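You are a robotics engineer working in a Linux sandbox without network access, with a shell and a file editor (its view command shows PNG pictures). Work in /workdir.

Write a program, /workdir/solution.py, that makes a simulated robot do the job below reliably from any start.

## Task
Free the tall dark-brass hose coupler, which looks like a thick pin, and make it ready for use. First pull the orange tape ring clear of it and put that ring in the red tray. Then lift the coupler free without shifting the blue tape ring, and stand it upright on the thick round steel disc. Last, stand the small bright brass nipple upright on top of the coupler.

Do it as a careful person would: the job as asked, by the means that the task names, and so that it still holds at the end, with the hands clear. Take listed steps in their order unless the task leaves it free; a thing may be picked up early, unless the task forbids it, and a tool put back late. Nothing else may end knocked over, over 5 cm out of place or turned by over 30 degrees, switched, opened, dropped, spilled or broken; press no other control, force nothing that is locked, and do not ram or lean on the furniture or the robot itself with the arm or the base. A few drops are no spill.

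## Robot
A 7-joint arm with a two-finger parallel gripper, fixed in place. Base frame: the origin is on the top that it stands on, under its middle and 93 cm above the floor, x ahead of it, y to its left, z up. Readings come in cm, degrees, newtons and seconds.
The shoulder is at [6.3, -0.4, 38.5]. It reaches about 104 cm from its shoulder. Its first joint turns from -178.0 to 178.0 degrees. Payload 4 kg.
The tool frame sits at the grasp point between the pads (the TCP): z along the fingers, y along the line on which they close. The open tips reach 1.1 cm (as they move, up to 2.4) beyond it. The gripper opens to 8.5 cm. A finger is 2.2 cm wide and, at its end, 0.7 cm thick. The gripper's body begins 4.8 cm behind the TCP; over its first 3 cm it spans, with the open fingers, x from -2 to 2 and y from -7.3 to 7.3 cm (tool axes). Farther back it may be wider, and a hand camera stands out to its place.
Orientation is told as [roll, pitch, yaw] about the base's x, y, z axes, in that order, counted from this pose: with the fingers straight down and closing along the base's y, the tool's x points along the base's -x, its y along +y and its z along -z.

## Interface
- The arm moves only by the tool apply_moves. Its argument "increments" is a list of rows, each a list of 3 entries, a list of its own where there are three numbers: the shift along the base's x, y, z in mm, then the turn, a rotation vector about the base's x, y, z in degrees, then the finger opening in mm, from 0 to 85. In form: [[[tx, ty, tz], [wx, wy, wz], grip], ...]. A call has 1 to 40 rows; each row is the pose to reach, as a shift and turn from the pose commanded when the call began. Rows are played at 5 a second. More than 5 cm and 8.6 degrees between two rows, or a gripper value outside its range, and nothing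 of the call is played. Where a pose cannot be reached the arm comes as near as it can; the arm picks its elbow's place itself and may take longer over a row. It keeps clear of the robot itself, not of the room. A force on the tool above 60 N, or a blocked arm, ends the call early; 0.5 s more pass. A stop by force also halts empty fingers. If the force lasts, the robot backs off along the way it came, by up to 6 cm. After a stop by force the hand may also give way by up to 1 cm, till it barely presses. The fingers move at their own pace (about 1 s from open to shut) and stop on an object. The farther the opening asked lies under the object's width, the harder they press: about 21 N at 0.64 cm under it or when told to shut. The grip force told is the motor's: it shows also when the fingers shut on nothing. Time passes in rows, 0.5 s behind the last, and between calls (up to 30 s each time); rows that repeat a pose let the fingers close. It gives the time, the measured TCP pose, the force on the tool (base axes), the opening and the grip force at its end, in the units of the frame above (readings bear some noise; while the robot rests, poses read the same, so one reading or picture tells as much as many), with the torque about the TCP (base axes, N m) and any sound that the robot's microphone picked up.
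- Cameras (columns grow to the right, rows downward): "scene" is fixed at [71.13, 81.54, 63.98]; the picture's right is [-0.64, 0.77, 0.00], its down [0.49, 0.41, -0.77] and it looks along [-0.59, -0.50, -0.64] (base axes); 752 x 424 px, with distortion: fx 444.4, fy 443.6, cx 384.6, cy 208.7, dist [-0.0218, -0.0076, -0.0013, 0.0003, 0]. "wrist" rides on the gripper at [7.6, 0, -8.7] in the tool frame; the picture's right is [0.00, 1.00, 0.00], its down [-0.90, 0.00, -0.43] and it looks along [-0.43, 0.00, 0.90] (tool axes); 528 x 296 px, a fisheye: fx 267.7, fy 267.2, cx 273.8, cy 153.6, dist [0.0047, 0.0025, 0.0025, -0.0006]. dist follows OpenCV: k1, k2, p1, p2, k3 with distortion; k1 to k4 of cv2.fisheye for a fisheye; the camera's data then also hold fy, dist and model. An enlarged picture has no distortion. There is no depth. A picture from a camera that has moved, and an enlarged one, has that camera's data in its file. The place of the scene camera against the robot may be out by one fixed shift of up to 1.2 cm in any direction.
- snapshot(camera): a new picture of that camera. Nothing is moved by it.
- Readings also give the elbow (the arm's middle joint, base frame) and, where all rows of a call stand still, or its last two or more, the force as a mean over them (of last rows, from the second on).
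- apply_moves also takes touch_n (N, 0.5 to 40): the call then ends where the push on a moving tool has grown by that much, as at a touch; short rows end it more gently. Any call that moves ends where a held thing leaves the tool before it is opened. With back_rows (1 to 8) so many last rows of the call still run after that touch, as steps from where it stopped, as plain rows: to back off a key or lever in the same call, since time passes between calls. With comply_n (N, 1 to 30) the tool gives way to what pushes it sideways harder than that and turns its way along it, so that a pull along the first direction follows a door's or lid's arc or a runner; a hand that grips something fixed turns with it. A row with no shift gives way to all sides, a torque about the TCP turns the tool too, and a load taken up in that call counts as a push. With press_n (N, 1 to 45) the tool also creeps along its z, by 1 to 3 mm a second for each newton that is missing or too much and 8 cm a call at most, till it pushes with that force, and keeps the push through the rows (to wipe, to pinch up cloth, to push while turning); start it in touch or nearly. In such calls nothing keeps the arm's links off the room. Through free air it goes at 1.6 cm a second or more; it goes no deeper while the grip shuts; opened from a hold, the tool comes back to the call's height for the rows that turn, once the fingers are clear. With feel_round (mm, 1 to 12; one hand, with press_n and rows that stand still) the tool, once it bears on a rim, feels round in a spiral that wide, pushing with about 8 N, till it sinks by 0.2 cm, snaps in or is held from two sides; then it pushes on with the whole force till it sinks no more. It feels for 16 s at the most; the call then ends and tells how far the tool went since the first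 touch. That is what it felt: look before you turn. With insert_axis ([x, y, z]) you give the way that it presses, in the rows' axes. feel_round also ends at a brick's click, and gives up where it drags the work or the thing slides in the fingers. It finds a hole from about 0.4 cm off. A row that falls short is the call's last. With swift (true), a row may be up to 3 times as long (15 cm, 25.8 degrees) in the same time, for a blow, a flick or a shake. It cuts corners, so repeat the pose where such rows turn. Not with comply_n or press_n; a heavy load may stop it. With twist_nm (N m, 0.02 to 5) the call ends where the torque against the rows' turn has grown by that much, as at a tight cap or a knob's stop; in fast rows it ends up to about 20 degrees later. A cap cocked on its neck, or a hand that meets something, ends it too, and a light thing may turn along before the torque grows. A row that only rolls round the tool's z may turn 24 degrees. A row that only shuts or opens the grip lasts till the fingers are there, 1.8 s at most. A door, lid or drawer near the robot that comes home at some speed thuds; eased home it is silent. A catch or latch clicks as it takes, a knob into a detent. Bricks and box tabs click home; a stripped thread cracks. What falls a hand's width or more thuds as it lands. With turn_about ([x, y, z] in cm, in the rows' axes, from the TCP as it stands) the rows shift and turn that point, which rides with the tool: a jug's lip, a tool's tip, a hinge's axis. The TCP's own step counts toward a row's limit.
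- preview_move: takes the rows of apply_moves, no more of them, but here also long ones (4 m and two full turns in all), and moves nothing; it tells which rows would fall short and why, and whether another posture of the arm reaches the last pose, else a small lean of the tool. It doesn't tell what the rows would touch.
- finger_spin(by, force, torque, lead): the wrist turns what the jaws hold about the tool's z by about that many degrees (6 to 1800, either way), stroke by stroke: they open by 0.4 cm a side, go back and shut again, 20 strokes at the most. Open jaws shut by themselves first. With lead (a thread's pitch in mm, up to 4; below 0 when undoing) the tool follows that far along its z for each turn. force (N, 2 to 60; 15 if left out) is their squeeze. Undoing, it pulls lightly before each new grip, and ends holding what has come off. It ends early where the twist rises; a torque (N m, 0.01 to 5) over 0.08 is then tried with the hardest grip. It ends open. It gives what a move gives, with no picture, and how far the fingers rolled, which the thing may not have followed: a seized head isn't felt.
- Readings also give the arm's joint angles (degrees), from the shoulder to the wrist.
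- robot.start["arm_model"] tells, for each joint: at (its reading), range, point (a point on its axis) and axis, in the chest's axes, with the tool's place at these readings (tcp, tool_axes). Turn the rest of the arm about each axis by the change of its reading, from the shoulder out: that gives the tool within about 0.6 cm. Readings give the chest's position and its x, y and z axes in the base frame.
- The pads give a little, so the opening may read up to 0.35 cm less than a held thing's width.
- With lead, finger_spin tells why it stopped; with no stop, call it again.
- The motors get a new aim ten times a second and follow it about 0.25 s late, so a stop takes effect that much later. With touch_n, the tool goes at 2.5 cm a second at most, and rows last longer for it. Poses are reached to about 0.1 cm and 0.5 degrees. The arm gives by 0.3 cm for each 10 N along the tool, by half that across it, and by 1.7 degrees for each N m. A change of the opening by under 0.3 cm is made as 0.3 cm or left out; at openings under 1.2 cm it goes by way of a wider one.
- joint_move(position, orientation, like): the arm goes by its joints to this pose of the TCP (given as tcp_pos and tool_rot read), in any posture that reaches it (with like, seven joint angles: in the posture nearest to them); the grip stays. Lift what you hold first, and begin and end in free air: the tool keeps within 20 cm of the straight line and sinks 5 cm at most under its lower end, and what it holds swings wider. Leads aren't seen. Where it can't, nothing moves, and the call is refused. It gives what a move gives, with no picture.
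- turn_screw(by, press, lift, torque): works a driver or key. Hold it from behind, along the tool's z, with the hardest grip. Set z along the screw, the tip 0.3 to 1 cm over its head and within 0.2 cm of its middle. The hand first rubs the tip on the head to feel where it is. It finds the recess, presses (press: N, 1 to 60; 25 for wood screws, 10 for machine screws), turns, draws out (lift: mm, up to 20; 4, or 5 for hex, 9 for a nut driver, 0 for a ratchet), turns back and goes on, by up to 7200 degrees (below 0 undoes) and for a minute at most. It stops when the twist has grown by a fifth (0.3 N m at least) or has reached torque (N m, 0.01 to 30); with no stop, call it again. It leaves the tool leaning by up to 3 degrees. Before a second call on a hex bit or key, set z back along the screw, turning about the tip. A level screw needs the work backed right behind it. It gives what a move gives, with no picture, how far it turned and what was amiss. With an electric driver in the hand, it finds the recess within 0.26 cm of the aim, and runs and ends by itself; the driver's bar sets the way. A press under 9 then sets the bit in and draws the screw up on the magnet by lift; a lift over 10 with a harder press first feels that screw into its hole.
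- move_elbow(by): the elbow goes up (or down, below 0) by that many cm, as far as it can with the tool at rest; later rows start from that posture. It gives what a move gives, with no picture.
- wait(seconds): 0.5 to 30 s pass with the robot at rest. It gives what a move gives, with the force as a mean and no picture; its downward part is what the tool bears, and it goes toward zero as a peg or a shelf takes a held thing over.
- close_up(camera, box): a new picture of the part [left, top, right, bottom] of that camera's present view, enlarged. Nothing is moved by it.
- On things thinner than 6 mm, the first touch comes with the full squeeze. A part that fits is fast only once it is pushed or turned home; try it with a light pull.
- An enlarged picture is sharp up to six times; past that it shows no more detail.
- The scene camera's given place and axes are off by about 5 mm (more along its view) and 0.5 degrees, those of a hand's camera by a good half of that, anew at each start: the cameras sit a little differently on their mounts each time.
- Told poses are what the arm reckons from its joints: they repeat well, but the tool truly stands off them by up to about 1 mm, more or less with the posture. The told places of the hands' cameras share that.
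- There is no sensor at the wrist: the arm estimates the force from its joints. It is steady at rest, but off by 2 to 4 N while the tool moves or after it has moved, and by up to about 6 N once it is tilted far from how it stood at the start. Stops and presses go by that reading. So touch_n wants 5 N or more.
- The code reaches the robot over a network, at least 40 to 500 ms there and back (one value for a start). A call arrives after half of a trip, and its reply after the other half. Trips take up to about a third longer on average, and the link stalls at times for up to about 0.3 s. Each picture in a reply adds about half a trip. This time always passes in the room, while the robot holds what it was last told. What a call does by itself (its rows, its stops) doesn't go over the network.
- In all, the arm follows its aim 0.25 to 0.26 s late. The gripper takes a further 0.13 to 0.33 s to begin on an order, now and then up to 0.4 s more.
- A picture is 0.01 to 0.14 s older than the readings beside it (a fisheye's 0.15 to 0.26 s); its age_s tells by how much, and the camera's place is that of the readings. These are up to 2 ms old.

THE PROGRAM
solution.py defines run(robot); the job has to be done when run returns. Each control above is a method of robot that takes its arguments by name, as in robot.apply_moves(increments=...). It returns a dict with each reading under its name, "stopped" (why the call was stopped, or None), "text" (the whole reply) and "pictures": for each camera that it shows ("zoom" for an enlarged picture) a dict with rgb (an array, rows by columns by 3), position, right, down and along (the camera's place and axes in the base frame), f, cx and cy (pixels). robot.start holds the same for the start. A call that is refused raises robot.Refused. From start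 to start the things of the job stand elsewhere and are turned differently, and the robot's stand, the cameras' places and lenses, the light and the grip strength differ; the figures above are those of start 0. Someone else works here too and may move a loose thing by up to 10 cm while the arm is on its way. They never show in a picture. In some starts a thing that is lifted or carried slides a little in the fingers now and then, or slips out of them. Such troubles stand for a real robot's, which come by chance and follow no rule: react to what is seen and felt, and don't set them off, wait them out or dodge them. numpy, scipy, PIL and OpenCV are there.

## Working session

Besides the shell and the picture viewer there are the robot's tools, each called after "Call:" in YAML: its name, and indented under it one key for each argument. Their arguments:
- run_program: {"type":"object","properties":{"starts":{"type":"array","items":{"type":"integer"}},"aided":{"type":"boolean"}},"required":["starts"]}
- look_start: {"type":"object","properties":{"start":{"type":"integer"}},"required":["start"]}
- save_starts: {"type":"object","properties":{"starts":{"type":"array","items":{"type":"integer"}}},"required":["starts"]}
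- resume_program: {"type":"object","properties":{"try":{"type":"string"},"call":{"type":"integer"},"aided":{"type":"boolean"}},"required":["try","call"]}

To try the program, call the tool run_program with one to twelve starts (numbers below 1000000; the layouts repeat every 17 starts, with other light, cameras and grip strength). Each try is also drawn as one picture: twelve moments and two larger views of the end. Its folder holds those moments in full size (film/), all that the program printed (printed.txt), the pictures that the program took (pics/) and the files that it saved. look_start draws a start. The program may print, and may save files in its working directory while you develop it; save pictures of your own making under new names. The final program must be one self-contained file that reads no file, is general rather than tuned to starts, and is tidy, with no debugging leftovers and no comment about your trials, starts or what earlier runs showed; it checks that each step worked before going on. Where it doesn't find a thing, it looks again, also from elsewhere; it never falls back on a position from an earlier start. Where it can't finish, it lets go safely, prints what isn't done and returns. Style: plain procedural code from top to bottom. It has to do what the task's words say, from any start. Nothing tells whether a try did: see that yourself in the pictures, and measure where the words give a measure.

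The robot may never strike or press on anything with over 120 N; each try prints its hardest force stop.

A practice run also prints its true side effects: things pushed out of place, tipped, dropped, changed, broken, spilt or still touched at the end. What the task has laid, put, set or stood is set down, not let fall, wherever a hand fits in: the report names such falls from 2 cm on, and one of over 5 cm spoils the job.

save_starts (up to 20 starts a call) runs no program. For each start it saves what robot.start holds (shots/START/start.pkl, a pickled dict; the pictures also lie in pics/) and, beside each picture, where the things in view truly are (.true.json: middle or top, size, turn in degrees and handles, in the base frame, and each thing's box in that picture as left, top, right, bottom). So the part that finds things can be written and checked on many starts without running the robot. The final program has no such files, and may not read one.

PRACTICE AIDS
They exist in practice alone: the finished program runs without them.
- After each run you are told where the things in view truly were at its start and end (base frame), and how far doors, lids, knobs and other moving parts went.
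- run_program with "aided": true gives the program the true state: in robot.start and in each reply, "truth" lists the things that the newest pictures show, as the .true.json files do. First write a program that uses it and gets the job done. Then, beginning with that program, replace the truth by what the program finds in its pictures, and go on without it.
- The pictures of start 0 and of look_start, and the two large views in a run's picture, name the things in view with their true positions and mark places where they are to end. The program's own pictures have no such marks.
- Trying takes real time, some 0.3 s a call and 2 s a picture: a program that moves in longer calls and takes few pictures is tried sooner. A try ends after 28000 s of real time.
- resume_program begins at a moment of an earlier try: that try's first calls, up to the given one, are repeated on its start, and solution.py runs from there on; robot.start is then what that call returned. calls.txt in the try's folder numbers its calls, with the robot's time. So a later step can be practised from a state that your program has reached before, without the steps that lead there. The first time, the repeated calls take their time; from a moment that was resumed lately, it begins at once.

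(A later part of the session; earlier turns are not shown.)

```bash
cd /workdir && cat src/e_plan.py src/f_job.py; cat harness.py drop.py lg.sh
```

```text
# ---------------------------------------------------------------- choosing grips

def cost_of(option):
    return option[0]


def awkwardness(job, name, stance, width, opening):
    """How close the hand comes to anything at this stance and on its way there. Infinite where it can't be."""
    if not (reachable(job, stance) and reachable(job, backed_off(stance))):
        return np.inf
    points = np.vstack([hand_points(stance, width), hand_points(stance, opening),
                        hand_points(backed_off(stance), opening)])
    room = np.append(gaps(job, points, name), points[:, 2].min())
    if room.min() < 0.15:
        return np.inf
    return 2 * np.sum(np.maximum(1.5 - room, 0) ** 2) + np.sum(CLUTTER - points[in_clutter(job, points), 2]) / 40


def upright_lean(in_hand):
    """The lean of the hand at which the thing in it stands upright."""
    return np.degrees(np.arctan2(in_hand[1][0, 2], -in_hand[1][2, 2]))


def goal_spot(job, goal):
    return job["things"][goal][0] + UP * (TRAY_FLOOR if goal == "tray" else height(goal))


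def placing(name, grasp, heading, lean, spot):
    """The stance in which the held thing rests on the spot."""
    axes = tool_pose([0, 0, 0, heading, lean])[1]
    foot = resting(name, axes @ grasp["in hand"][1], spot)[0]
    return np.array([*(foot - axes @ grasp["in hand"][0]), heading, lean])


def plan_place(job, name, grasp, lean, spot, present):
    """The best stance to set the thing on the spot, with its cost, for a hand that now has the present heading."""
    outward, best = bearing(spot - job["shoulder"]), (np.inf, None)
    headings = outward + np.arange(-150, 151, 10)
    for bias, heading in sorted(zip(np.abs(headings - present) / 90 + np.abs(headings - outward) / 150, headings)):
        stance = placing(name, grasp, heading, lean, spot)
        if lean != upright_lean(grasp["in hand"]):
            bias += 2 + 2 * (tool_pose(stance)[1] @ grasp["in hand"][1][:, 2]) @ direction(outward - 130)
        if bias < best[0]:
            cost = bias + awkwardness(job, name, stance, grasp["width"], grasp["opening"])
            best = min(best, (cost, stance), key=cost_of)
    return best


def taking(name, pose, grasp, heading, lean):
    """The stance in which the grasp takes the thing, and the pose that the thing then has in the hand."""
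    axes = tool_pose([0, 0, 0, heading, lean])[1]
    x, _, z = pose[1][:, 2] @ axes
    if grasp["ends"]:
        along, aside = height(name) / 2, -0.015 * lean
    else:
        along, aside = grasp["above"] + 1.1 * abs(x) - grasp["depth"] * z, 0.0
    position = to_base(pose, along * UP) - axes @ (aside, grasp["beside"], tip(grasp["width"]) - grasp["depth"])
    return np.array([*position, heading, lean]), (to_own((position, axes), pose[0]), axes.T @ pose[1])


def grasps(job, name):
    """All ways to take the thing as it stands or lies."""
    pose = job["things"][name]
    outward = bearing(pose[0] - job["shoulder"])
    for grip in GRIPS[name]:
        if not grip["tilts"][0] <= tilt(pose) <= grip["tilts"][1]:
            continue
        sides = bearing(pose[1][:, 2]) - outward + 90 * grip["ends"] + np.array([0, 180])
        for swing in np.arange(-150, 151, 15) if tilt(pose) < 8 else wrap(sides):
            for lean in range(-35, 61, 5):
                for depth in (1.0, 0.6, 0.3):
                    grasp = dict(grip, depth=depth, bias=grip["bias"] + abs(swing) / 90 + 4 * (1 - depth))
                    grasp["stance"], grasp["in hand"] = taking(name, pose, grasp, outward + swing, lean)
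                    if reachable(job, grasp["stance"]):
                        yield grasp


def free_spots(job, name):
    """Places on the bare mat with room for the thing, the roomiest first."""
    pic, spots = job["views"][-1], job["things"][name][0] * (1, 1, 0) + MAT * UP + grid(35, 1.0)
    spots = spots[np.abs(np.linalg.norm((spots - job["shoulder"])[:, :2], axis=1) - 56) < 12]
    around = spots[:, None] + grid(size(name) + 3, 0.7)
    bare = np.any([read(colour_mask(view, "mat"), project(view, around)) for view in job["views"][-3:]], axis=0)
    nearness = size(name) + 3.5 - np.linalg.norm(around[0] - spots[0], axis=1)
    merit = -(~bare * nearness ** 2).mean(axis=1) - 0.002 * np.linalg.norm(spots - job["things"][name][0], axis=1)
    merit[gaps(job, spots[:, None] + UP, name).min(axis=0) < size(name) + 1] = -np.inf
    chosen = []
    while len(chosen) < 3 and merit.max() > -1.5:
        chosen.append(spots[merit.argmax()])
        merit[np.linalg.norm(spots - chosen[-1], axis=1) < 3] = -np.inf
    return chosen


def plan_pick(job, name, spot, upright):
    """The best grasp with which the thing can also be set on the spot: upright, or else lying as it does."""
    pose, options, possible, plans = job["things"][name], [], [], []
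    for grasp in grasps(job, name):
        lean = upright_lean(grasp["in hand"]) if upright else grasp["stance"][4]
        if not (upright and grasp["ends"]) and -45 <= lean <= 92:
            options.append((grasp["bias"] + abs(lean - (LEANS[name] if upright else 20)) / 12, lean, grasp))
    for bias, lean, grasp in sorted(options, key=cost_of):
        if len(possible) == 200:
            break
        if distance(SHAPES[name], to_own(pose, hand_points(grasp["stance"], grasp["opening"]))).min() > 0.3:
            cost = bias + awkwardness(job, name, grasp["stance"], grasp["width"], grasp["opening"])
            possible += [(cost, lean, grasp)] if np.isfinite(cost) else []
    for cost, lean, grasp in sorted(possible, key=cost_of):
        if len(plans) < 6:
            more, final = plan_place(job, name, grasp, lean, spot, grasp["stance"][3])
            plans += [(cost + more, final, grasp)] if np.isfinite(more) else []
    for _, final, grasp in sorted(plans, key=cost_of):
        stance = grasp["stance"]
        if arm_can_do(job, [backed_off(stance), stance, shifted(stance, 6 * UP), shifted(final, 3 * UP), final]):
            return grasp
    return None


# ---------------------------------------------------------------- the job

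def let_go(job, opening):
    job["held"] = None
    set_grip(job, opening)
    move(job, [backed_off(job["stance"])], GUARD)
    note(job, job["robot"].wait(seconds=0.5))


def pick(job, name, grasp):
    """Takes the thing, after a last look at it from close by."""
    planned = middle(name, job["things"][name])
    set_grip(job, grasp["opening"])
    if not travel(job, backed_off(grasp["stance"])):
        return False
    note(job, job["robot"].wait(seconds=0.5))
    if not track(job, name, 1.2) or np.linalg.norm(middle(name, job["things"][name]) - planned) > 1.2:
        return False
    pose, (heading, lean) = job["things"][name], grasp["stance"][3:]
    if tilt(pose) >= 8:
        heading += wrap(2 * (bearing(pose[1][:, 2]) + 90 * grasp["ends"] - heading)) / 2
    stance = taking(name, pose, grasp, heading, lean)[0]
    if not move(job, [backed_off(stance), stance], 9, pace=0.5):
        if np.linalg.norm(job["stance"][:3] - stance[:3]) > 0.5:
            let_go(job, grasp["opening"])
            return False
        move(job, [shifted(job["stance"], 0.2 * UP)])
    set_grip(job, grasp["width"] - 1.2)
    if not -0.8 < job["width"] - grasp["width"] < 1.1:
        let_go(job, grasp["opening"])
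        return False
    centred = to_own(job["tool"], middle(name, pose)) * (1, 0, 1) + (0, grasp["beside"], 0)
    axes = job["tool"][1].T @ pose[1]
    grasp["in hand"] = centred - axes[:, 2] * height(name) / 2, axes
    job["held"] = name, grasp["in hand"]
    job["done"].discard(name)
    return True


def check_hold(job, grasp):
    """Measures how the thing sits in the fingers, as it may have slid."""
    name, (position, axes) = job["held"][0], job["tool"]
    pose = job["things"][name]
    pic, others = picture(job, "wrist", middle(name, pose), size(name) + 0.8), occluders(job, name)
    if pic is None:
        return
    shifts = grid(0.9, 0.1, axes.T[[0, 2]])
    for vectors in (np.outer(SPINS[name][0], pose[1][:, 2]), np.outer(range(-18, 19, 6), axes[:, 1])):
        pose = best_fit(pic, name, [turned(name, pose, vector) for vector in vectors], others, 0.08, shifts)[0]
    pose, quality = refine(pic, name, SHAPES[name], pose, others, [0.3] * 3 + [3.0] * 3, 0.2)
    if accept(job, name, pose, quality):
        grasp["in hand"] = to_own(job["tool"], pose[0]), axes.T @ pose[1]
        job["held"] = name, grasp["in hand"]


def lower(job, stance):
    """Lowers the held thing until it bears on something. True where that is at the height of the stance."""
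    if not move(job, [shifted(stance, 1.0 * UP)], GUARD):
        return False
    for _ in range(4):
        before = job["stance"][2]
        if move(job, [shifted(stance, -0.8 * UP)], 6, pace=0.2):
            return False
        if job["stance"][2] - stance[2] < 0.35 or not job["held"] or before - job["stance"][2] < 0.1:
            return job["stance"][2] - stance[2] < 0.9
    return False


def place(job, grasp, goal):
    """Carries the held thing to its goal, looks at both again from close by, and sets it down upright."""
    name = job["held"][0]
    for _ in range(5):
        spot = goal_spot(job, goal)
        stance = plan_place(job, name, grasp, upright_lean(grasp["in hand"]), spot, job["stance"][3])[1]
        if stance is None:
            return False
        waiting = shifted(stance, -3.5 * direction(stance[3]))
        waiting[2] = max(stance[2] + 1.5, safe_height(job, waiting), safe_height(job, stance))
        if travel(job, waiting):
            note(job, job["robot"].wait(seconds=0.5))
            if not (track(job, goal) or find(job, goal)) or tilt(job["things"][goal]) > 10:
                return False
            if job["held"] and np.linalg.norm(goal_spot(job, goal) - spot) < 1.5 and near(job, waiting):
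                check_hold(job, grasp)
                stance = placing(name, grasp, stance[3], upright_lean(grasp["in hand"]), goal_spot(job, goal))
                above = np.array([*stance[:2], max(waiting[2], stance[2] + 1.0), *stance[3:]])
                if move(job, [above], GUARD) and lower(job, stance):
                    let_go(job, grasp["opening"])
                    return True
        if not job["held"]:
            return False
    return False


def near(job, stance):
    return np.linalg.norm(job["stance"][:3] - stance[:3]) < 1.0


def put_aside(job, grasp):
    """Sets the held thing down on a free part of the mat, or else back where it was taken from."""
    name, lean = job["held"][0], grasp["stance"][4]
    options = [plan_place(job, name, grasp, lean, spot, job["stance"][3]) for spot in free_spots(job, name)]
    for stance in [stance for _, stance in options if stance is not None] + [grasp["stance"]]:
        if job["held"] and travel(job, shifted(stance, UP)) and lower(job, stance):
            break
    else:
        if job["held"]:
            move(job, [shifted(job["stance"], -corners(name, job["things"][name])[:, 2].min() * UP)], 6, pace=0.3)
    let_go(job, grasp["opening"])


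def in_place(job, name, goal):
    known = job["things"]
    if name not in known or goal not in known:
        return False
    offset = to_own((goal_spot(job, goal), known[goal][1]), known[name][0])
    return tilt(known[name]) < 10 and np.all(np.abs(offset) < TOLERANCES[name])


def transfer(job, name, goal):
    """One attempt at a step. A thing that can't be stood upright from where it lies is first laid nearer."""
    if not (find(job, goal) and find(job, name)) or tilt(job["things"][goal]) > 10:
        return
    known = job["things"]
    for other in [other for other in known if other not in (name, goal)]:
        if np.linalg.norm(known[other][0] - known[name][0]) < radius(other) + 6 and not track(job, other):
            search(job, "wrist", job["views"][-1], other)
    grasp = plan_pick(job, name, goal_spot(job, goal), True)
    direct = grasp is not None
    if not direct:
        spots = free_spots(job, name)
        grasp = plan_pick(job, name, spots[0], False) if spots else None
    if grasp is None or not pick(job, name, grasp):
        return
    if direct and place(job, grasp, goal):
        if (track(job, name, 1.0) or find(job, name)) and in_place(job, name, goal):
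            job["done"].add(name)
    elif job["held"]:
        put_aside(job, grasp)
    else:
        let_go(job, grasp["opening"])


def undone(job):
    return [(name, goal) for name, goal in STEPS if not (name in job["done"] and in_place(job, name, goal))]


def inspect(job):
    """Looks once more at all that was set down."""
    for names in (("coupler", "nipple", "disc"), ("ring", "tray")):
        looking = look_at(job, job["things"][names[0]][0])
        for name in names:
            if not (looking and track(job, name)):
                find(job, name)


def run(robot):
    start = robot.start
    shoulder = np.array(start["chest position"]) + start["arm_model"]["point"][1] @ np.array(start["chest axes"])
    heading = bearing(start["tcp_pos"] - shoulder) + start["joint angles"][6]
    job = {"robot": robot, "shoulder": shoulder, "stance": np.array([0, 0, 0, heading, 0]), "grip": 8.5,
           "held": None, "things": {}, "views": [], "done": set(), "camera error": np.zeros(3)}
    note(job, start)
    job["first tool"] = job["tool"]
    calibrated = calibrate(job)
    scene = picture(job, "scene")
    for name in ("tray", "ring", "disc", "nipple"):
        search(job, "scene", scene, name)
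    if find(job, "ring"):
        if not calibrated:
            calibrate(job)
        foot, axes = job["things"]["ring"]
        job["things"]["coupler"] = job["things"]["blue ring"] = foot - height("blue ring") * UP, axes
    for _ in range(ATTEMPTS):
        if not undone(job):
            inspect(job)
        if not undone(job):
            break
        transfer(job, *undone(job)[0])
    move(job, [shifted(job["stance"], max(LOOK + 5 - job["stance"][2], 0) * UP)], GUARD)
    for name, goal in undone(job):
        print(f"Not done: the {name} is not set down on the {goal}.")


# ================================================================ development harness
import pickle as _pk, time as _tm, traceback as _tb
_N={'ring':'orange insul','blue ring':'blue insul','tray':'red sorting','disc':'flange','coupler':'hose coupler','nipple':'nipple'}
_H=dict(t=0,truth={},rec=[],pic=None,job=None,n=0,log=open('log.txt','w'))
def _log(*a):
    print(f"[{_H['n']:3d} {_H['t']:6.1f}]",*a,file=_H['log'],flush=True)
def _r(v,n=2): return np.round(np.asarray(v,float),n).tolist()
class _Robot:
    def __init__(s,r): s.r=r; s.start=r.start; s.Refused=r.Refused; s._see(r.start)
    def _see(s,o):
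        _H['t']=o.get('t',_H['t'])
        if o.get('pictures'):
            _H['truth']={n:t for t in o.get('truth',[]) for n,k in _N.items() if k in t['name']}
    def __getattr__(s,k):
        def f(**kw):
            o=getattr(s.r,k)(**kw);_H['n']+=1;s._see(o)
            if k=='preview_move' and 'short by' in o['text']: _log('   preview',o['text'][:200])
            if k=='apply_moves':
                if o['stopped'] or 'out of reach' in o['text'] or 'sound' in o['text'] or 'hear' in o['text']:
                    _log('   STOP',o['stopped'],o['tcp_pos'],o['grip_width'],o['ft_force'],[l for l in o['text'].split('\n') if 'reach' in l or 'sound' in l or 'hear' in l])
                _H['last']=o
            return o
        return f
def _err(name,pose):
    t=_H['truth'].get(name)
    if not t: return ''
    return f"err {_r(middle(name,pose)-t['centre'])} true {t['centre']} tilt {t['tilt']}"
def _keep(kind,job,name,guess,pose,q,**kw):
    pic=_H['pic']
    if pic is None: return
    p={k:v for k,v in pic.items() if k not in('cache','rgb')};p['png']=cv2.imencode('.png',pic['rgb'])[1]
    _H['rec'].append(dict(kind=kind,n=_H['n'],name=name,guess=guess,pose=pose,q=q,pic=p,things=dict(job['things']),tool=job['tool'],width=job['width'],truth=dict(_H['truth']),held=job['held'],**kw))
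_picture=picture
def picture(job,camera,centre=None,reach=None):
    _H['pic']=_picture(job,camera,centre,reach)
    if centre is None: _log('snapshot',camera);_keep('view',job,None,None,None,0,camera=camera,shoulder=job['shoulder'])
    return _H['pic']
_measure=measure
def measure(job,camera,name,pose,margin):
    t0=_tm.process_time();p,q=_measure(job,camera,name,pose,margin)
    _log('measure',camera,name,f'q={q:.2f}','OK ' if q>SURE else 'NO ',_r(p[0]),f'tilt {tilt(p):.0f}',_err(name,p),f'({_tm.process_time()-t0:.1f}s)')
    _keep('measure',job,name,pose,p,q,margin=margin,camera=camera);return p,q
_accept=accept
def accept(job,name,pose,q):
    if job['held'] and job['held'][0]==name:
        _log('in hand',name,f'q={q:.2f}','shift',_r((middle(name,pose)-middle(name,job['things'][name]))@job['tool'][1]),f'tilt {tilt(pose):.1f}',_err(name,pose))
        _keep('hold',job,name,job['things'][name],pose,q)
    return _accept(job,name,pose,q)
def _wrap(fn,show):
    f=globals()[fn]
    def g(job,*a,**k):
        t0=_tm.process_time();_H['job']=job;r=f(job,*a,**k);_log(fn,show(job,a,r),f'({_tm.process_time()-t0:.1f}s)');return r
    globals()[fn]=g
_wrap('calibrate',lambda j,a,r:(r,_r(j['camera error'])))
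_wrap('travel',lambda j,a,r:(bool(r),_r(j['stance'],1),'j',_r(_H['last']['joint angles'],0)))
_wrap('set_grip',lambda j,a,r:(a[0],j['width'],_H['last']['finger_force'],_r(j['stance'],2)))
_wrap('plan_pick',lambda j,a,r:(a[0],a[2],r and {k:(_r(v,1) if k!='in hand' else round(upright_lean(v))) for k,v in r.items() if k in('stance','depth','width','beside','in hand')}))
_wrap('pick',lambda j,a,r:(a[0],r))
_wrap('lower',lambda j,a,r:(bool(r),'dz',_r(j['stance'][2]-a[0][2])))
_wrap('place',lambda j,a,r:(a[1],r))
_wrap('put_aside',lambda j,a,r:'')
_wrap('find',lambda j,a,r:(a[0],r))
_wrap('transfer',lambda j,a,r:(a,'done',sorted(j['done']),'='*30))
_run=run
def run(robot):
    try: _run(_Robot(robot))
    except Exception: _log(_tb.format_exc());print(_tb.format_exc()[-600:])
    _pk.dump(_H['rec'],open('rec.pkl','wb'))


# ================================================================ development: drop things on purpose
_D={}
_place2=place
def place(job,grasp,goal):
    if not _D:
        _D['rng']=np.random.default_rng(int(job['robot'].start['pictures']['scene']['rgb'].sum()))
        _D['todo']=set(_DROP)
    name=job['held'][0];rng=_D['rng']
    if name in _D['todo']:
        _D['todo'].discard(name)
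        a,b=job['things'][name][0],job['things'][goal][0]
        f=rng.uniform(*{'ring':(0.25,0.9),'coupler':(0.1,0.7),'nipple':(0.3,0.8)}[name])
        st=job['stance'].copy();st[:2]+=(f*(b-a))[:2]+(rng.normal(0,1,2) if name!='ring' else 0)
        if name!='ring': st[4]+=rng.choice([-1,1])*rng.uniform(25,40) if st[4]>25 else rng.uniform(30,45)
        st[3]+=rng.uniform(-40,40)
        st[2]=safe_height(job,st)+0.2
        if travel(job,st):
            _log('DROP',name,_r(st));set_grip(job,grasp['opening']+1 if name!='ring' else 8.5)
            note(job,job['robot'].wait(seconds=1))
        return False
    return _place2(job,grasp,goal)
_DROP=['ring','coupler','nipple']
#!/bin/bash
for r in "$@"; do echo "#### $r"; grep -v "travel (True\|snapshot\|set_grip\|changed by as much\|^\[ *[0-9] \|find (.*True" /workdir/runs/$r/log.txt | sed 's/measure //; s/ ([0-9.]*s)$//; s/true \[/T[/; s/, /,/g; s/=\{10,\}/==/' | cut -c1-${W:-150}; done
```

```bash
cd /workdir && ls runs | tail -30; W=170 ./lg.sh 008_start1 | head -120
```

```text
002_start5
003_start5
004_start5
005_start0
005_start1
005_start2
005_start3
005_start4
005_start6
005_start7
005_start8
006_start0
006_start11
006_start15
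006_start9
007_start0
007_start5
008_start1
008_start2
008_start3
008_start4
#### 008_start1
[ 12   15.1] wrist ring q=0.88 OK  [23.28,58.73,3.39] tilt 0 err [-0.02,0.03,0.14] T[23.3,58.7,4.2] tilt 0
[ 17   19.5] wrist tray q=0.97 OK  [6.3,58.73,0.28] tilt 0 err [0.0,0.03,-0.07] T[6.3,58.7,2.1] tilt 0
[ 22   23.9] wrist ring q=0.91 OK  [23.25,58.73,3.39] tilt 0 err [-0.05,0.03,0.14] T[23.3,58.7,4.2] tilt 0
[ 23   23.9] wrist coupler q=0.86 OK  [23.26,58.77,0.15] tilt 0 err [-0.04,0.07,-0.15] T[23.3,58.7,3.8] tilt 0
[ 24   23.9] wrist blue ring q=0.99 OK  [23.26,58.75,0.24] tilt 0 err [-0.04,0.05,-0.06] T[23.3,58.7,1.8] tilt 0
[ 25   23.9] plan_pick ('ring',True,{'width': 6.4,'beside': 0.0,'depth': 1.0,'stance': [23.3,58.7,5.6,74.1,0.0],'in hand': 0})
[ 30   31.9] wrist ring q=0.90 OK  [23.28,58.68,3.3] tilt 0 err [-0.02,-0.02,0.05] T[23.3,58.7,4.2] tilt 0
[ 32   37.3] pick ('ring',True)
[ 33   46.2] DROP ring [9.87,58.74,7.36,95.53,0.1]
[ 38   54.9] transfer (('ring','tray'),'done',[],'==')
[ 43   58.5] wrist tray q=0.95 OK  [6.29,58.73,0.28] tilt 0 err [-0.11,0.03,-0.07] T[6.4,58.7,2.1] tilt 0
[ 48   62.1] wrist ring q=0.08 NO  [9.5,55.98,5.06] tilt 0 err [-0.3,-0.72,2.31] T[9.8,56.7,3.7] tilt 90
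[ 49   62.1] wrist ring q=0.08 NO  [7.85,55.44,0.24] tilt 0 err [-1.95,-1.26,-2.51] T[9.8,56.7,3.7] tilt 90
[ 50   62.1] wrist ring q=0.00 NO  [9.47,55.23,2.4] tilt 45 err [-0.99,-1.36,-0.63] T[9.8,56.7,3.7] tilt 90
[ 51   62.1] wrist ring q=0.00 NO  [8.23,55.31,5.55] tilt 45 err [-0.99,-1.72,2.52] T[9.8,56.7,3.7] tilt 90
[ 52   62.1] wrist ring q=0.00 NO  [9.1,55.23,2.4] tilt 45 err [-1.36,-1.36,-0.63] T[9.8,56.7,3.7] tilt 90
[ 54   62.1] scene ring q=0.15 NO  [9.34,55.55,3.3] tilt 0 err [-0.46,-1.15,0.55] T[9.8,56.7,3.7] tilt 90
[ 55   62.1] scene ring q=0.17 NO  [7.37,58.55,0.15] tilt 0 err [-2.43,1.85,-2.6] T[9.8,56.7,3.7] tilt 90
[ 56   62.1] scene ring q=0.17 NO  [7.38,58.55,0.15] tilt 0 err [-2.42,1.85,-2.6] T[9.8,56.7,3.7] tilt 90
[ 57   62.1] scene ring q=0.40 NO  [7.68,57.24,2.17] tilt 37 err [-1.6,0.76,-0.77] T[9.8,56.7,3.7] tilt 90
[ 58   62.1] scene ring q=0.00 NO  [9.68,55.61,5.55] tilt 45 err [0.11,-1.72,2.52] T[9.8,56.7,3.7] tilt 90
[ 59   62.1] scene ring q=0.41 NO  [6.87,58.33,1.83] tilt 35 err [-2.43,1.83,-1.09] T[9.8,56.7,3.7] tilt 90
[ 64   80.9] wrist ring q=0.07 NO  [9.83,57.55,4.96] tilt 0 err [0.03,0.85,2.21] T[9.8,56.7,3.7] tilt 90
[ 65   80.9] wrist ring q=0.00 NO  [9.86,57.87,1.24] tilt 20 err [-0.26,1.23,-1.57] T[9.8,56.7,3.7] tilt 90
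[ 66   80.9] wrist ring q=0.13 NO  [8.57,55.79,4.51] tilt 53 err [-0.62,-1.36,1.39] T[9.8,56.7,3.7] tilt 90
[ 68   80.9] scene ring q=0.17 NO  [7.45,58.46,0.15] tilt 0 err [-2.35,1.76,-2.6] T[9.8,56.7,3.7] tilt 90
[ 69   80.9] scene ring q=0.15 NO  [9.32,55.57,3.3] tilt 0 err [-0.48,-1.13,0.55] T[9.8,56.7,3.7] tilt 90
[ 70   80.9] scene ring q=0.27 NO  [7.15,58.17,1.0] tilt 16 err [-2.39,1.42,-1.78] T[9.8,56.7,3.7] tilt 90
[ 71   80.9] scene ring q=0.13 NO  [10.3,55.26,5.0] tilt 31 err [0.58,-1.92,2.11] T[9.8,56.7,3.7] tilt 90
[ 72   80.9] scene ring q=0.37 NO  [7.67,57.24,2.17] tilt 37 err [-1.6,0.76,-0.77] T[9.8,56.7,3.7] tilt 90
[ 73   80.9] scene ring q=0.38 NO  [6.97,58.19,1.85] tilt 35 err [-2.32,1.69,-1.08] T[9.8,56.7,3.7] tilt 90
[ 78   99.1] wrist ring q=0.04 NO  [8.87,56.33,4.78] tilt 0 err [-0.93,-0.37,2.03] T[9.8,56.7,3.7] tilt 90
[ 79   99.1] wrist ring q=0.05 NO  [8.38,54.79,0.11] tilt 0 err [-1.42,-1.91,-2.64] T[9.8,56.7,3.7] tilt 90
[ 80   99.1] wrist ring q=0.07 NO  [7.64,55.51,0.01] tilt 0 err [-2.16,-1.19,-2.74] T[9.8,56.7,3.7] tilt 90
[ 81   99.1] wrist ring q=0.00 NO  [7.38,55.4,1.24] tilt 20 err [-2.1,-1.36,-1.57] T[9.8,56.7,3.7] tilt 90
[ 82   99.1] wrist ring q=0.00 NO  [7.79,55.14,4.39] tilt 20 err [-1.73,-1.72,1.58] T[9.8,56.7,3.7] tilt 90
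[ 83   99.1] wrist ring q=0.00 NO  [40.31,39.52,5.55] tilt 45 err [31.09,-16.84,2.52] T[9.8,56.7,3.7] tilt 90
[ 85   99.1] scene ring q=0.16 NO  [9.02,56.58,3.3] tilt 0 err [-0.78,-0.12,0.55] T[9.8,56.7,3.7] tilt 90
[ 86   99.1] scene ring q=0.14 NO  [9.61,55.96,5.28] tilt 32 err [0.12,-1.13,2.38] T[9.8,56.7,3.7] tilt 90
[ 87   99.1] scene ring q=0.20 NO  [8.67,56.49,3.89] tilt 28 err [-0.99,0.21,1.03] T[9.8,56.7,3.7] tilt 90
[ 88   99.1] scene ring q=0.00 NO  [11.1,54.38,5.55] tilt 45 err [1.53,-2.95,2.52] T[9.8,56.7,3.7] tilt 90
[ 93  114.6] wrist ring q=0.11 NO  [7.48,58.29,4.83] tilt 0 err [-2.32,1.59,2.08] T[9.8,56.7,3.7] tilt 90
[ 94  114.6] wrist ring q=0.11 NO  [8.64,57.64,0.04] tilt 0 err [-1.16,0.94,-2.71] T[9.8,56.7,3.7] tilt 90
[ 95  114.6] wrist ring q=0.13 NO  [10.11,56.86,3.21] tilt 0 err [0.31,0.16,0.46] T[9.8,56.7,3.7] tilt 90
[ 96  114.6] wrist ring q=0.08 NO  [7.05,59.5,3.31] tilt 0 err [-2.75,2.8,0.56] T[9.8,56.7,3.7] tilt 90
[ 97  114.6] wrist ring q=0.33 NO  [9.49,56.31,2.7] tilt 51 err [-0.13,0.32,-0.4] T[9.8,56.7,3.7] tilt 90
[ 98  114.6] wrist ring q=0.34 NO  [11.08,54.73,6.38] tilt 53 err [1.51,-1.26,3.26] T[9.8,56.7,3.7] tilt 90
[ 99  114.6] wrist ring q=0.35 NO  [9.67,56.11,3.21] tilt 51 err [0.05,0.13,0.1] T[9.8,56.7,3.7] tilt 90
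[104  126.4] wrist ring q=0.04 NO  [10.32,56.27,4.93] tilt 0 err [0.52,-0.43,2.18] T[9.8,56.7,3.7] tilt 90
[109  131.9] wrist ring q=0.19 NO  [11.04,56.97,4.77] tilt 0 err [1.24,0.27,2.02] T[9.8,56.7,3.7] tilt 90
[110  131.9] wrist ring q=0.11 NO  [6.4,60.22,0.14] tilt 0 err [-3.4,3.52,-2.61] T[9.8,56.7,3.7] tilt 90
[111  131.9] wrist ring q=0.14 NO  [9.98,57.42,3.35] tilt 0 err [0.18,0.72,0.6] T[9.8,56.7,3.7] tilt 90
[112  131.9] wrist ring q=0.11 NO  [9.75,57.68,3.37] tilt 0 err [-0.05,0.98,0.62] T[9.8,56.7,3.7] tilt 90
[113  131.9] wrist ring q=0.43 NO  [8.57,56.96,2.56] tilt 54 err [-0.74,0.85,-0.57] T[9.8,56.7,3.7] tilt 90
[114  131.9] wrist ring q=0.21 NO  [10.63,54.97,5.58] tilt 47 err [1.17,-1.13,2.53] T[9.8,56.7,3.7] tilt 90
[115  131.9] wrist ring q=0.22 NO  [7.96,58.88,1.38] tilt 25 err [-1.55,1.89,-1.47] T[9.8,56.7,3.7] tilt 90
[119  143.2] wrist ring q=0.00 NO  [9.91,58.66,4.94] tilt 0 err [0.12,1.97,2.19] T[9.8,56.7,3.7] tilt 90
[124  149.3] wrist ring q=0.02 NO  [8.79,56.5,4.84] tilt 0 err [-1.01,-0.2,2.09] T[9.8,56.7,3.7] tilt 90
[125  149.3] wrist ring q=0.31 NO  [10.13,56.06,2.79] tilt 53 err [0.14,0.09,-0.34] T[9.8,56.7,3.7] tilt 90
[126  149.3] wrist ring q=0.30 NO  [9.39,55.07,5.85] tilt 55 err [-0.58,-0.87,2.7] T[9.8,56.7,3.7] tilt 90
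[127  149.3] wrist ring q=0.00 NO  [36.88,38.81,1.24] tilt 20 err [27.4,-17.95,-1.57] T[9.8,56.7,3.7] tilt 90
[132  160.1] wrist ring q=0.02 NO  [8.56,58.73,4.95] tilt 0 err [-1.24,2.03,2.2] T[9.8,56.7,3.7] tilt 90
[132  160.1] find ('ring',False)
[132  160.1] transfer (('ring','tray'),'done',[],'==')
[137  164.9] wrist tray q=0.96 OK  [6.31,58.74,0.3] tilt 0 err [-0.09,0.04,-0.05] T[6.4,58.7,2.1] tilt 0
[142  168.5] wrist ring q=0.05 NO  [9.46,57.49,4.95] tilt 0 err [-0.34,0.79,2.2] T[9.8,56.7,3.7] tilt 90
[143  168.5] wrist ring q=0.06 NO  [8.3,54.92,0.11] tilt 0 err [-1.5,-1.78,-2.64] T[9.8,56.7,3.7] tilt 90
[144  168.5] wrist ring q=0.00 NO  [8.23,55.68,5.55] tilt 45 err [-0.99,-1.36,2.52] T[9.8,56.7,3.7] tilt 90
[145  168.5] wrist ring q=0.00 NO  [9.47,55.23,2.4] tilt 45 err [-0.99,-1.36,-0.63] T[9.8,56.7,3.7] tilt 90
[146  168.5] wrist ring q=0.00 NO  [9.1,55.23,2.4] tilt 45 err [-1.36,-1.36,-0.63] T[9.8,56.7,3.7] tilt 90
[148  168.5] scene ring q=0.16 NO  [9.05,56.5,3.3] tilt 0 err [-0.75,-0.2,0.55] T[9.8,56.7,3.7] tilt 90
[149  168.5] scene ring q=0.17 NO  [7.37,58.56,0.15] tilt 0 err [-2.43,1.86,-2.6] T[9.8,56.7,3.7] tilt 90
[150  168.5] scene ring q=0.21 NO  [7.62,58.36,0.15] tilt 0 err [-2.18,1.66,-2.6] T[9.8,56.7,3.7] tilt 90
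[151  168.5] scene ring q=0.38 NO  [7.67,57.25,2.17] tilt 37 err [-1.6,0.76,-0.77] T[9.8,56.7,3.7] tilt 90
[152  168.5] scene ring q=0.00 NO  [9.68,55.61,5.55] tilt 45 err [0.11,-1.72,2.52] T[9.8,56.7,3.7] tilt 90
[153  168.5] scene ring q=0.40 NO  [7.18,57.92,1.84] tilt 35 err [-2.11,1.43,-1.09] T[9.8,56.7,3.7] tilt 90
[158  185.2] wrist ring q=0.07 NO  [9.81,57.55,5.01] tilt 0 err [0.01,0.85,2.26] T[9.8,56.7,3.7] tilt 90
[159  185.2] wrist ring q=0.13 NO  [9.81,57.59,1.28] tilt 23 err [-0.34,1.02,-1.55] T[9.8,56.7,3.7] tilt 90
[160  185.2] wrist ring q=0.00 NO  [8.96,55.31,5.55] tilt 45 err [-0.26,-1.72,2.52] T[9.8,56.7,3.7] tilt 90
[161  185.2] wrist ring q=0.00 NO  [9.68,58.03,2.4] tilt 45 err [0.11,1.96,-0.63] T[9.8,56.7,3.7] tilt 90
[163  185.2] scene ring q=0.14 NO  [9.33,55.57,3.3] tilt 0 err [-0.47,-1.13,0.55] T[9.8,56.7,3.7] tilt 90
[164  185.2] scene ring q=0.21 NO  [7.4,58.5,0.15] tilt 0 err [-2.4,1.8,-2.6] T[9.8,56.7,3.7] tilt 90
[165  185.2] scene ring q=0.26 NO  [7.04,58.44,0.77] tilt 14 err [-2.54,1.68,-2.01] T[9.8,56.7,3.7] tilt 90
[166  185.2] scene ring q=0.00 NO  [10.05,55.24,5.55] tilt 45 err [0.48,-2.09,2.52] T[9.8,56.7,3.7] tilt 90
[167  185.2] scene ring q=0.39 NO  [7.67,57.25,2.17] tilt 37 err [-1.6,0.76,-0.77] T[9.8,56.7,3.7] tilt 90
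[168  185.2] scene ring q=0.36 NO  [6.97,58.19,1.85] tilt 35 err [-2.32,1.69,-1.07] T[9.8,56.7,3.7] tilt 90
[173  203.8] wrist ring q=0.05 NO  [8.94,56.31,4.71] tilt 0 err [-0.86,-0.39,1.96] T[9.8,56.7,3.7] tilt 90
[174  203.8] wrist ring q=0.05 NO  [8.4,54.8,0.06] tilt 0 err [-1.4,-1.9,-2.69] T[9.8,56.7,3.7] tilt 90
[175  203.8] wrist ring q=0.05 NO  [7.53,55.48,0.3] tilt 0 err [-2.27,-1.22,-2.45] T[9.8,56.7,3.7] tilt 90
[176  203.8] wrist ring q=0.00 NO  [7.38,55.4,1.24] tilt 20 err [-2.1,-1.36,-1.57] T[9.8,56.7,3.7] tilt 90
[177  203.8] wrist ring q=0.00 NO  [7.86,55.59,4.39] tilt 20 err [-1.73,-1.36,1.58] T[9.8,56.7,3.7] tilt 90
[178  203.8] wrist ring q=0.00 NO  [7.99,55.46,2.4] tilt 45 err [-2.47,-1.36,-0.63] T[9.8,56.7,3.7] tilt 90
[180  203.8] scene ring q=0.15 NO  [9.01,56.58,3.3] tilt 0 err [-0.79,-0.12,0.55] T[9.8,56.7,3.7] tilt 90
[181  203.8] scene ring q=0.15 NO  [9.02,56.58,3.3] tilt 0 err [-0.78,-0.12,0.55] T[9.8,56.7,3.7] tilt 90
[182  203.8] scene ring q=0.15 NO  [9.49,55.9,5.81] tilt 55 err [-0.05,-1.53,2.66] T[9.8,56.7,3.7] tilt 90
[183  203.8] scene ring q=0.20 NO  [8.9,56.19,4.17] tilt 28 err [-0.73,-0.09,1.31] T[9.8,56.7,3.7] tilt 90
[184  203.8] scene ring q=0.00 NO  [11.1,54.38,5.55] tilt 45 err [1.53,-2.95,2.52] T[9.8,56.7,3.7] tilt 90
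[189  219.6] wrist ring q=0.13 NO  [7.42,58.3,4.8] tilt 0 err [-2.38,1.6,2.05] T[9.8,56.7,3.7] tilt 90
[190  219.6] wrist ring q=0.09 NO  [8.6,57.67,0.04] tilt 0 err [-1.2,0.97,-2.71] T[9.8,56.7,3.7] tilt 90
[191  219.6] wrist ring q=0.10 NO  [10.09,56.89,3.2] tilt 0 err [0.29,0.19,0.45] T[9.8,56.7,3.7] tilt 90
[192  219.6] wrist ring q=0.10 NO  [7.25,59.72,3.34] tilt 0 err [-2.55,3.02,0.59] T[9.8,56.7,3.7] tilt 90
[193  219.6] wrist ring q=0.34 NO  [9.58,56.22,3.0] tilt 51 err [-0.04,0.24,-0.11] T[9.8,56.7,3.7] tilt 90
[194  219.6] wrist ring q=0.34 NO  [11.09,54.74,6.44] tilt 53 err [1.52,-1.24,3.31] T[9.8,56.7,3.7] tilt 90
[195  219.6] wrist ring q=0.00 NO  [6.71,59.71,1.24] tilt 20 err [-3.21,2.7,-1.57] T[9.8,56.7,3.7] tilt 90
[200  230.4] wrist ring q=0.05 NO  [10.34,56.25,4.77] tilt 0 err [0.54,-0.45,2.02] T[9.8,56.7,3.7] tilt 90
[205  236.0] wrist ring q=0.19 NO  [11.0,56.97,4.76] tilt 0 err [1.2,0.27,2.01] T[9.8,56.7,3.7] tilt 90
[206  236.0] wrist ring q=0.13 NO  [6.41,60.18,0.17] tilt 0 err [-3.39,3.48,-2.58] T[9.8,56.7,3.7] tilt 90
[207  236.0] wrist ring q=0.13 NO  [9.72,57.66,3.14] tilt 0 err [-0.08,0.96,0.39] T[9.8,56.7,3.7] tilt 90
[208  236.0] wrist ring q=0.12 NO  [9.7,57.69,3.25] tilt 0 err [-0.1,0.99,0.5] T[9.8,56.7,3.7] tilt 90
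[209  236.0] wrist ring q=0.42 NO  [8.52,56.98,2.57] tilt 54 err [-0.79,0.86,-0.57] T[9.8,56.7,3.7] tilt 90
[210  236.0] wrist ring q=0.21 NO  [10.5,55.03,5.48] tilt 47 err [1.03,-1.07,2.43] T[9.8,56.7,3.7] tilt 90
[211  236.0] wrist ring q=0.21 NO  [7.78,58.67,1.23] tilt 23 err [-1.68,1.82,-1.6] T[9.8,56.7,3.7] tilt 90
[215  248.3] wrist ring q=0.00 NO  [9.91,58.66,4.94] tilt 0 err [0.12,1.97,2.19] T[9.8,56.7,3.7] tilt 90
[220  254.5] wrist ring q=0.03 NO  [8.75,56.61,4.88] tilt 0 err [-1.05,-0.09,2.13] T[9.8,56.7,3.7] tilt 90
[221  254.5] wrist ring q=0.31 NO  [10.07,56.0,2.84] tilt 53 err [0.08,0.03,-0.28] T[9.8,56.7,3.7] tilt 90
[222  254.5] wrist ring q=0.26 NO  [9.36,55.11,5.77] tilt 55 err [-0.6,-0.83,2.61] T[9.8,56.7,3.7] tilt 90
[223  254.5] wrist ring q=0.00 NO  [12.06,58.52,2.4] tilt 45 err [2.69,2.33,-0.63] T[9.8,56.7,3.7] tilt 90
[228  264.6] wrist ring q=0.02 NO  [8.47,59.03,4.79] tilt 0 err [-1.33,2.33,2.04] T[9.8,56.7,3.7] tilt 90
[228  264.6] find ('ring',False)
```

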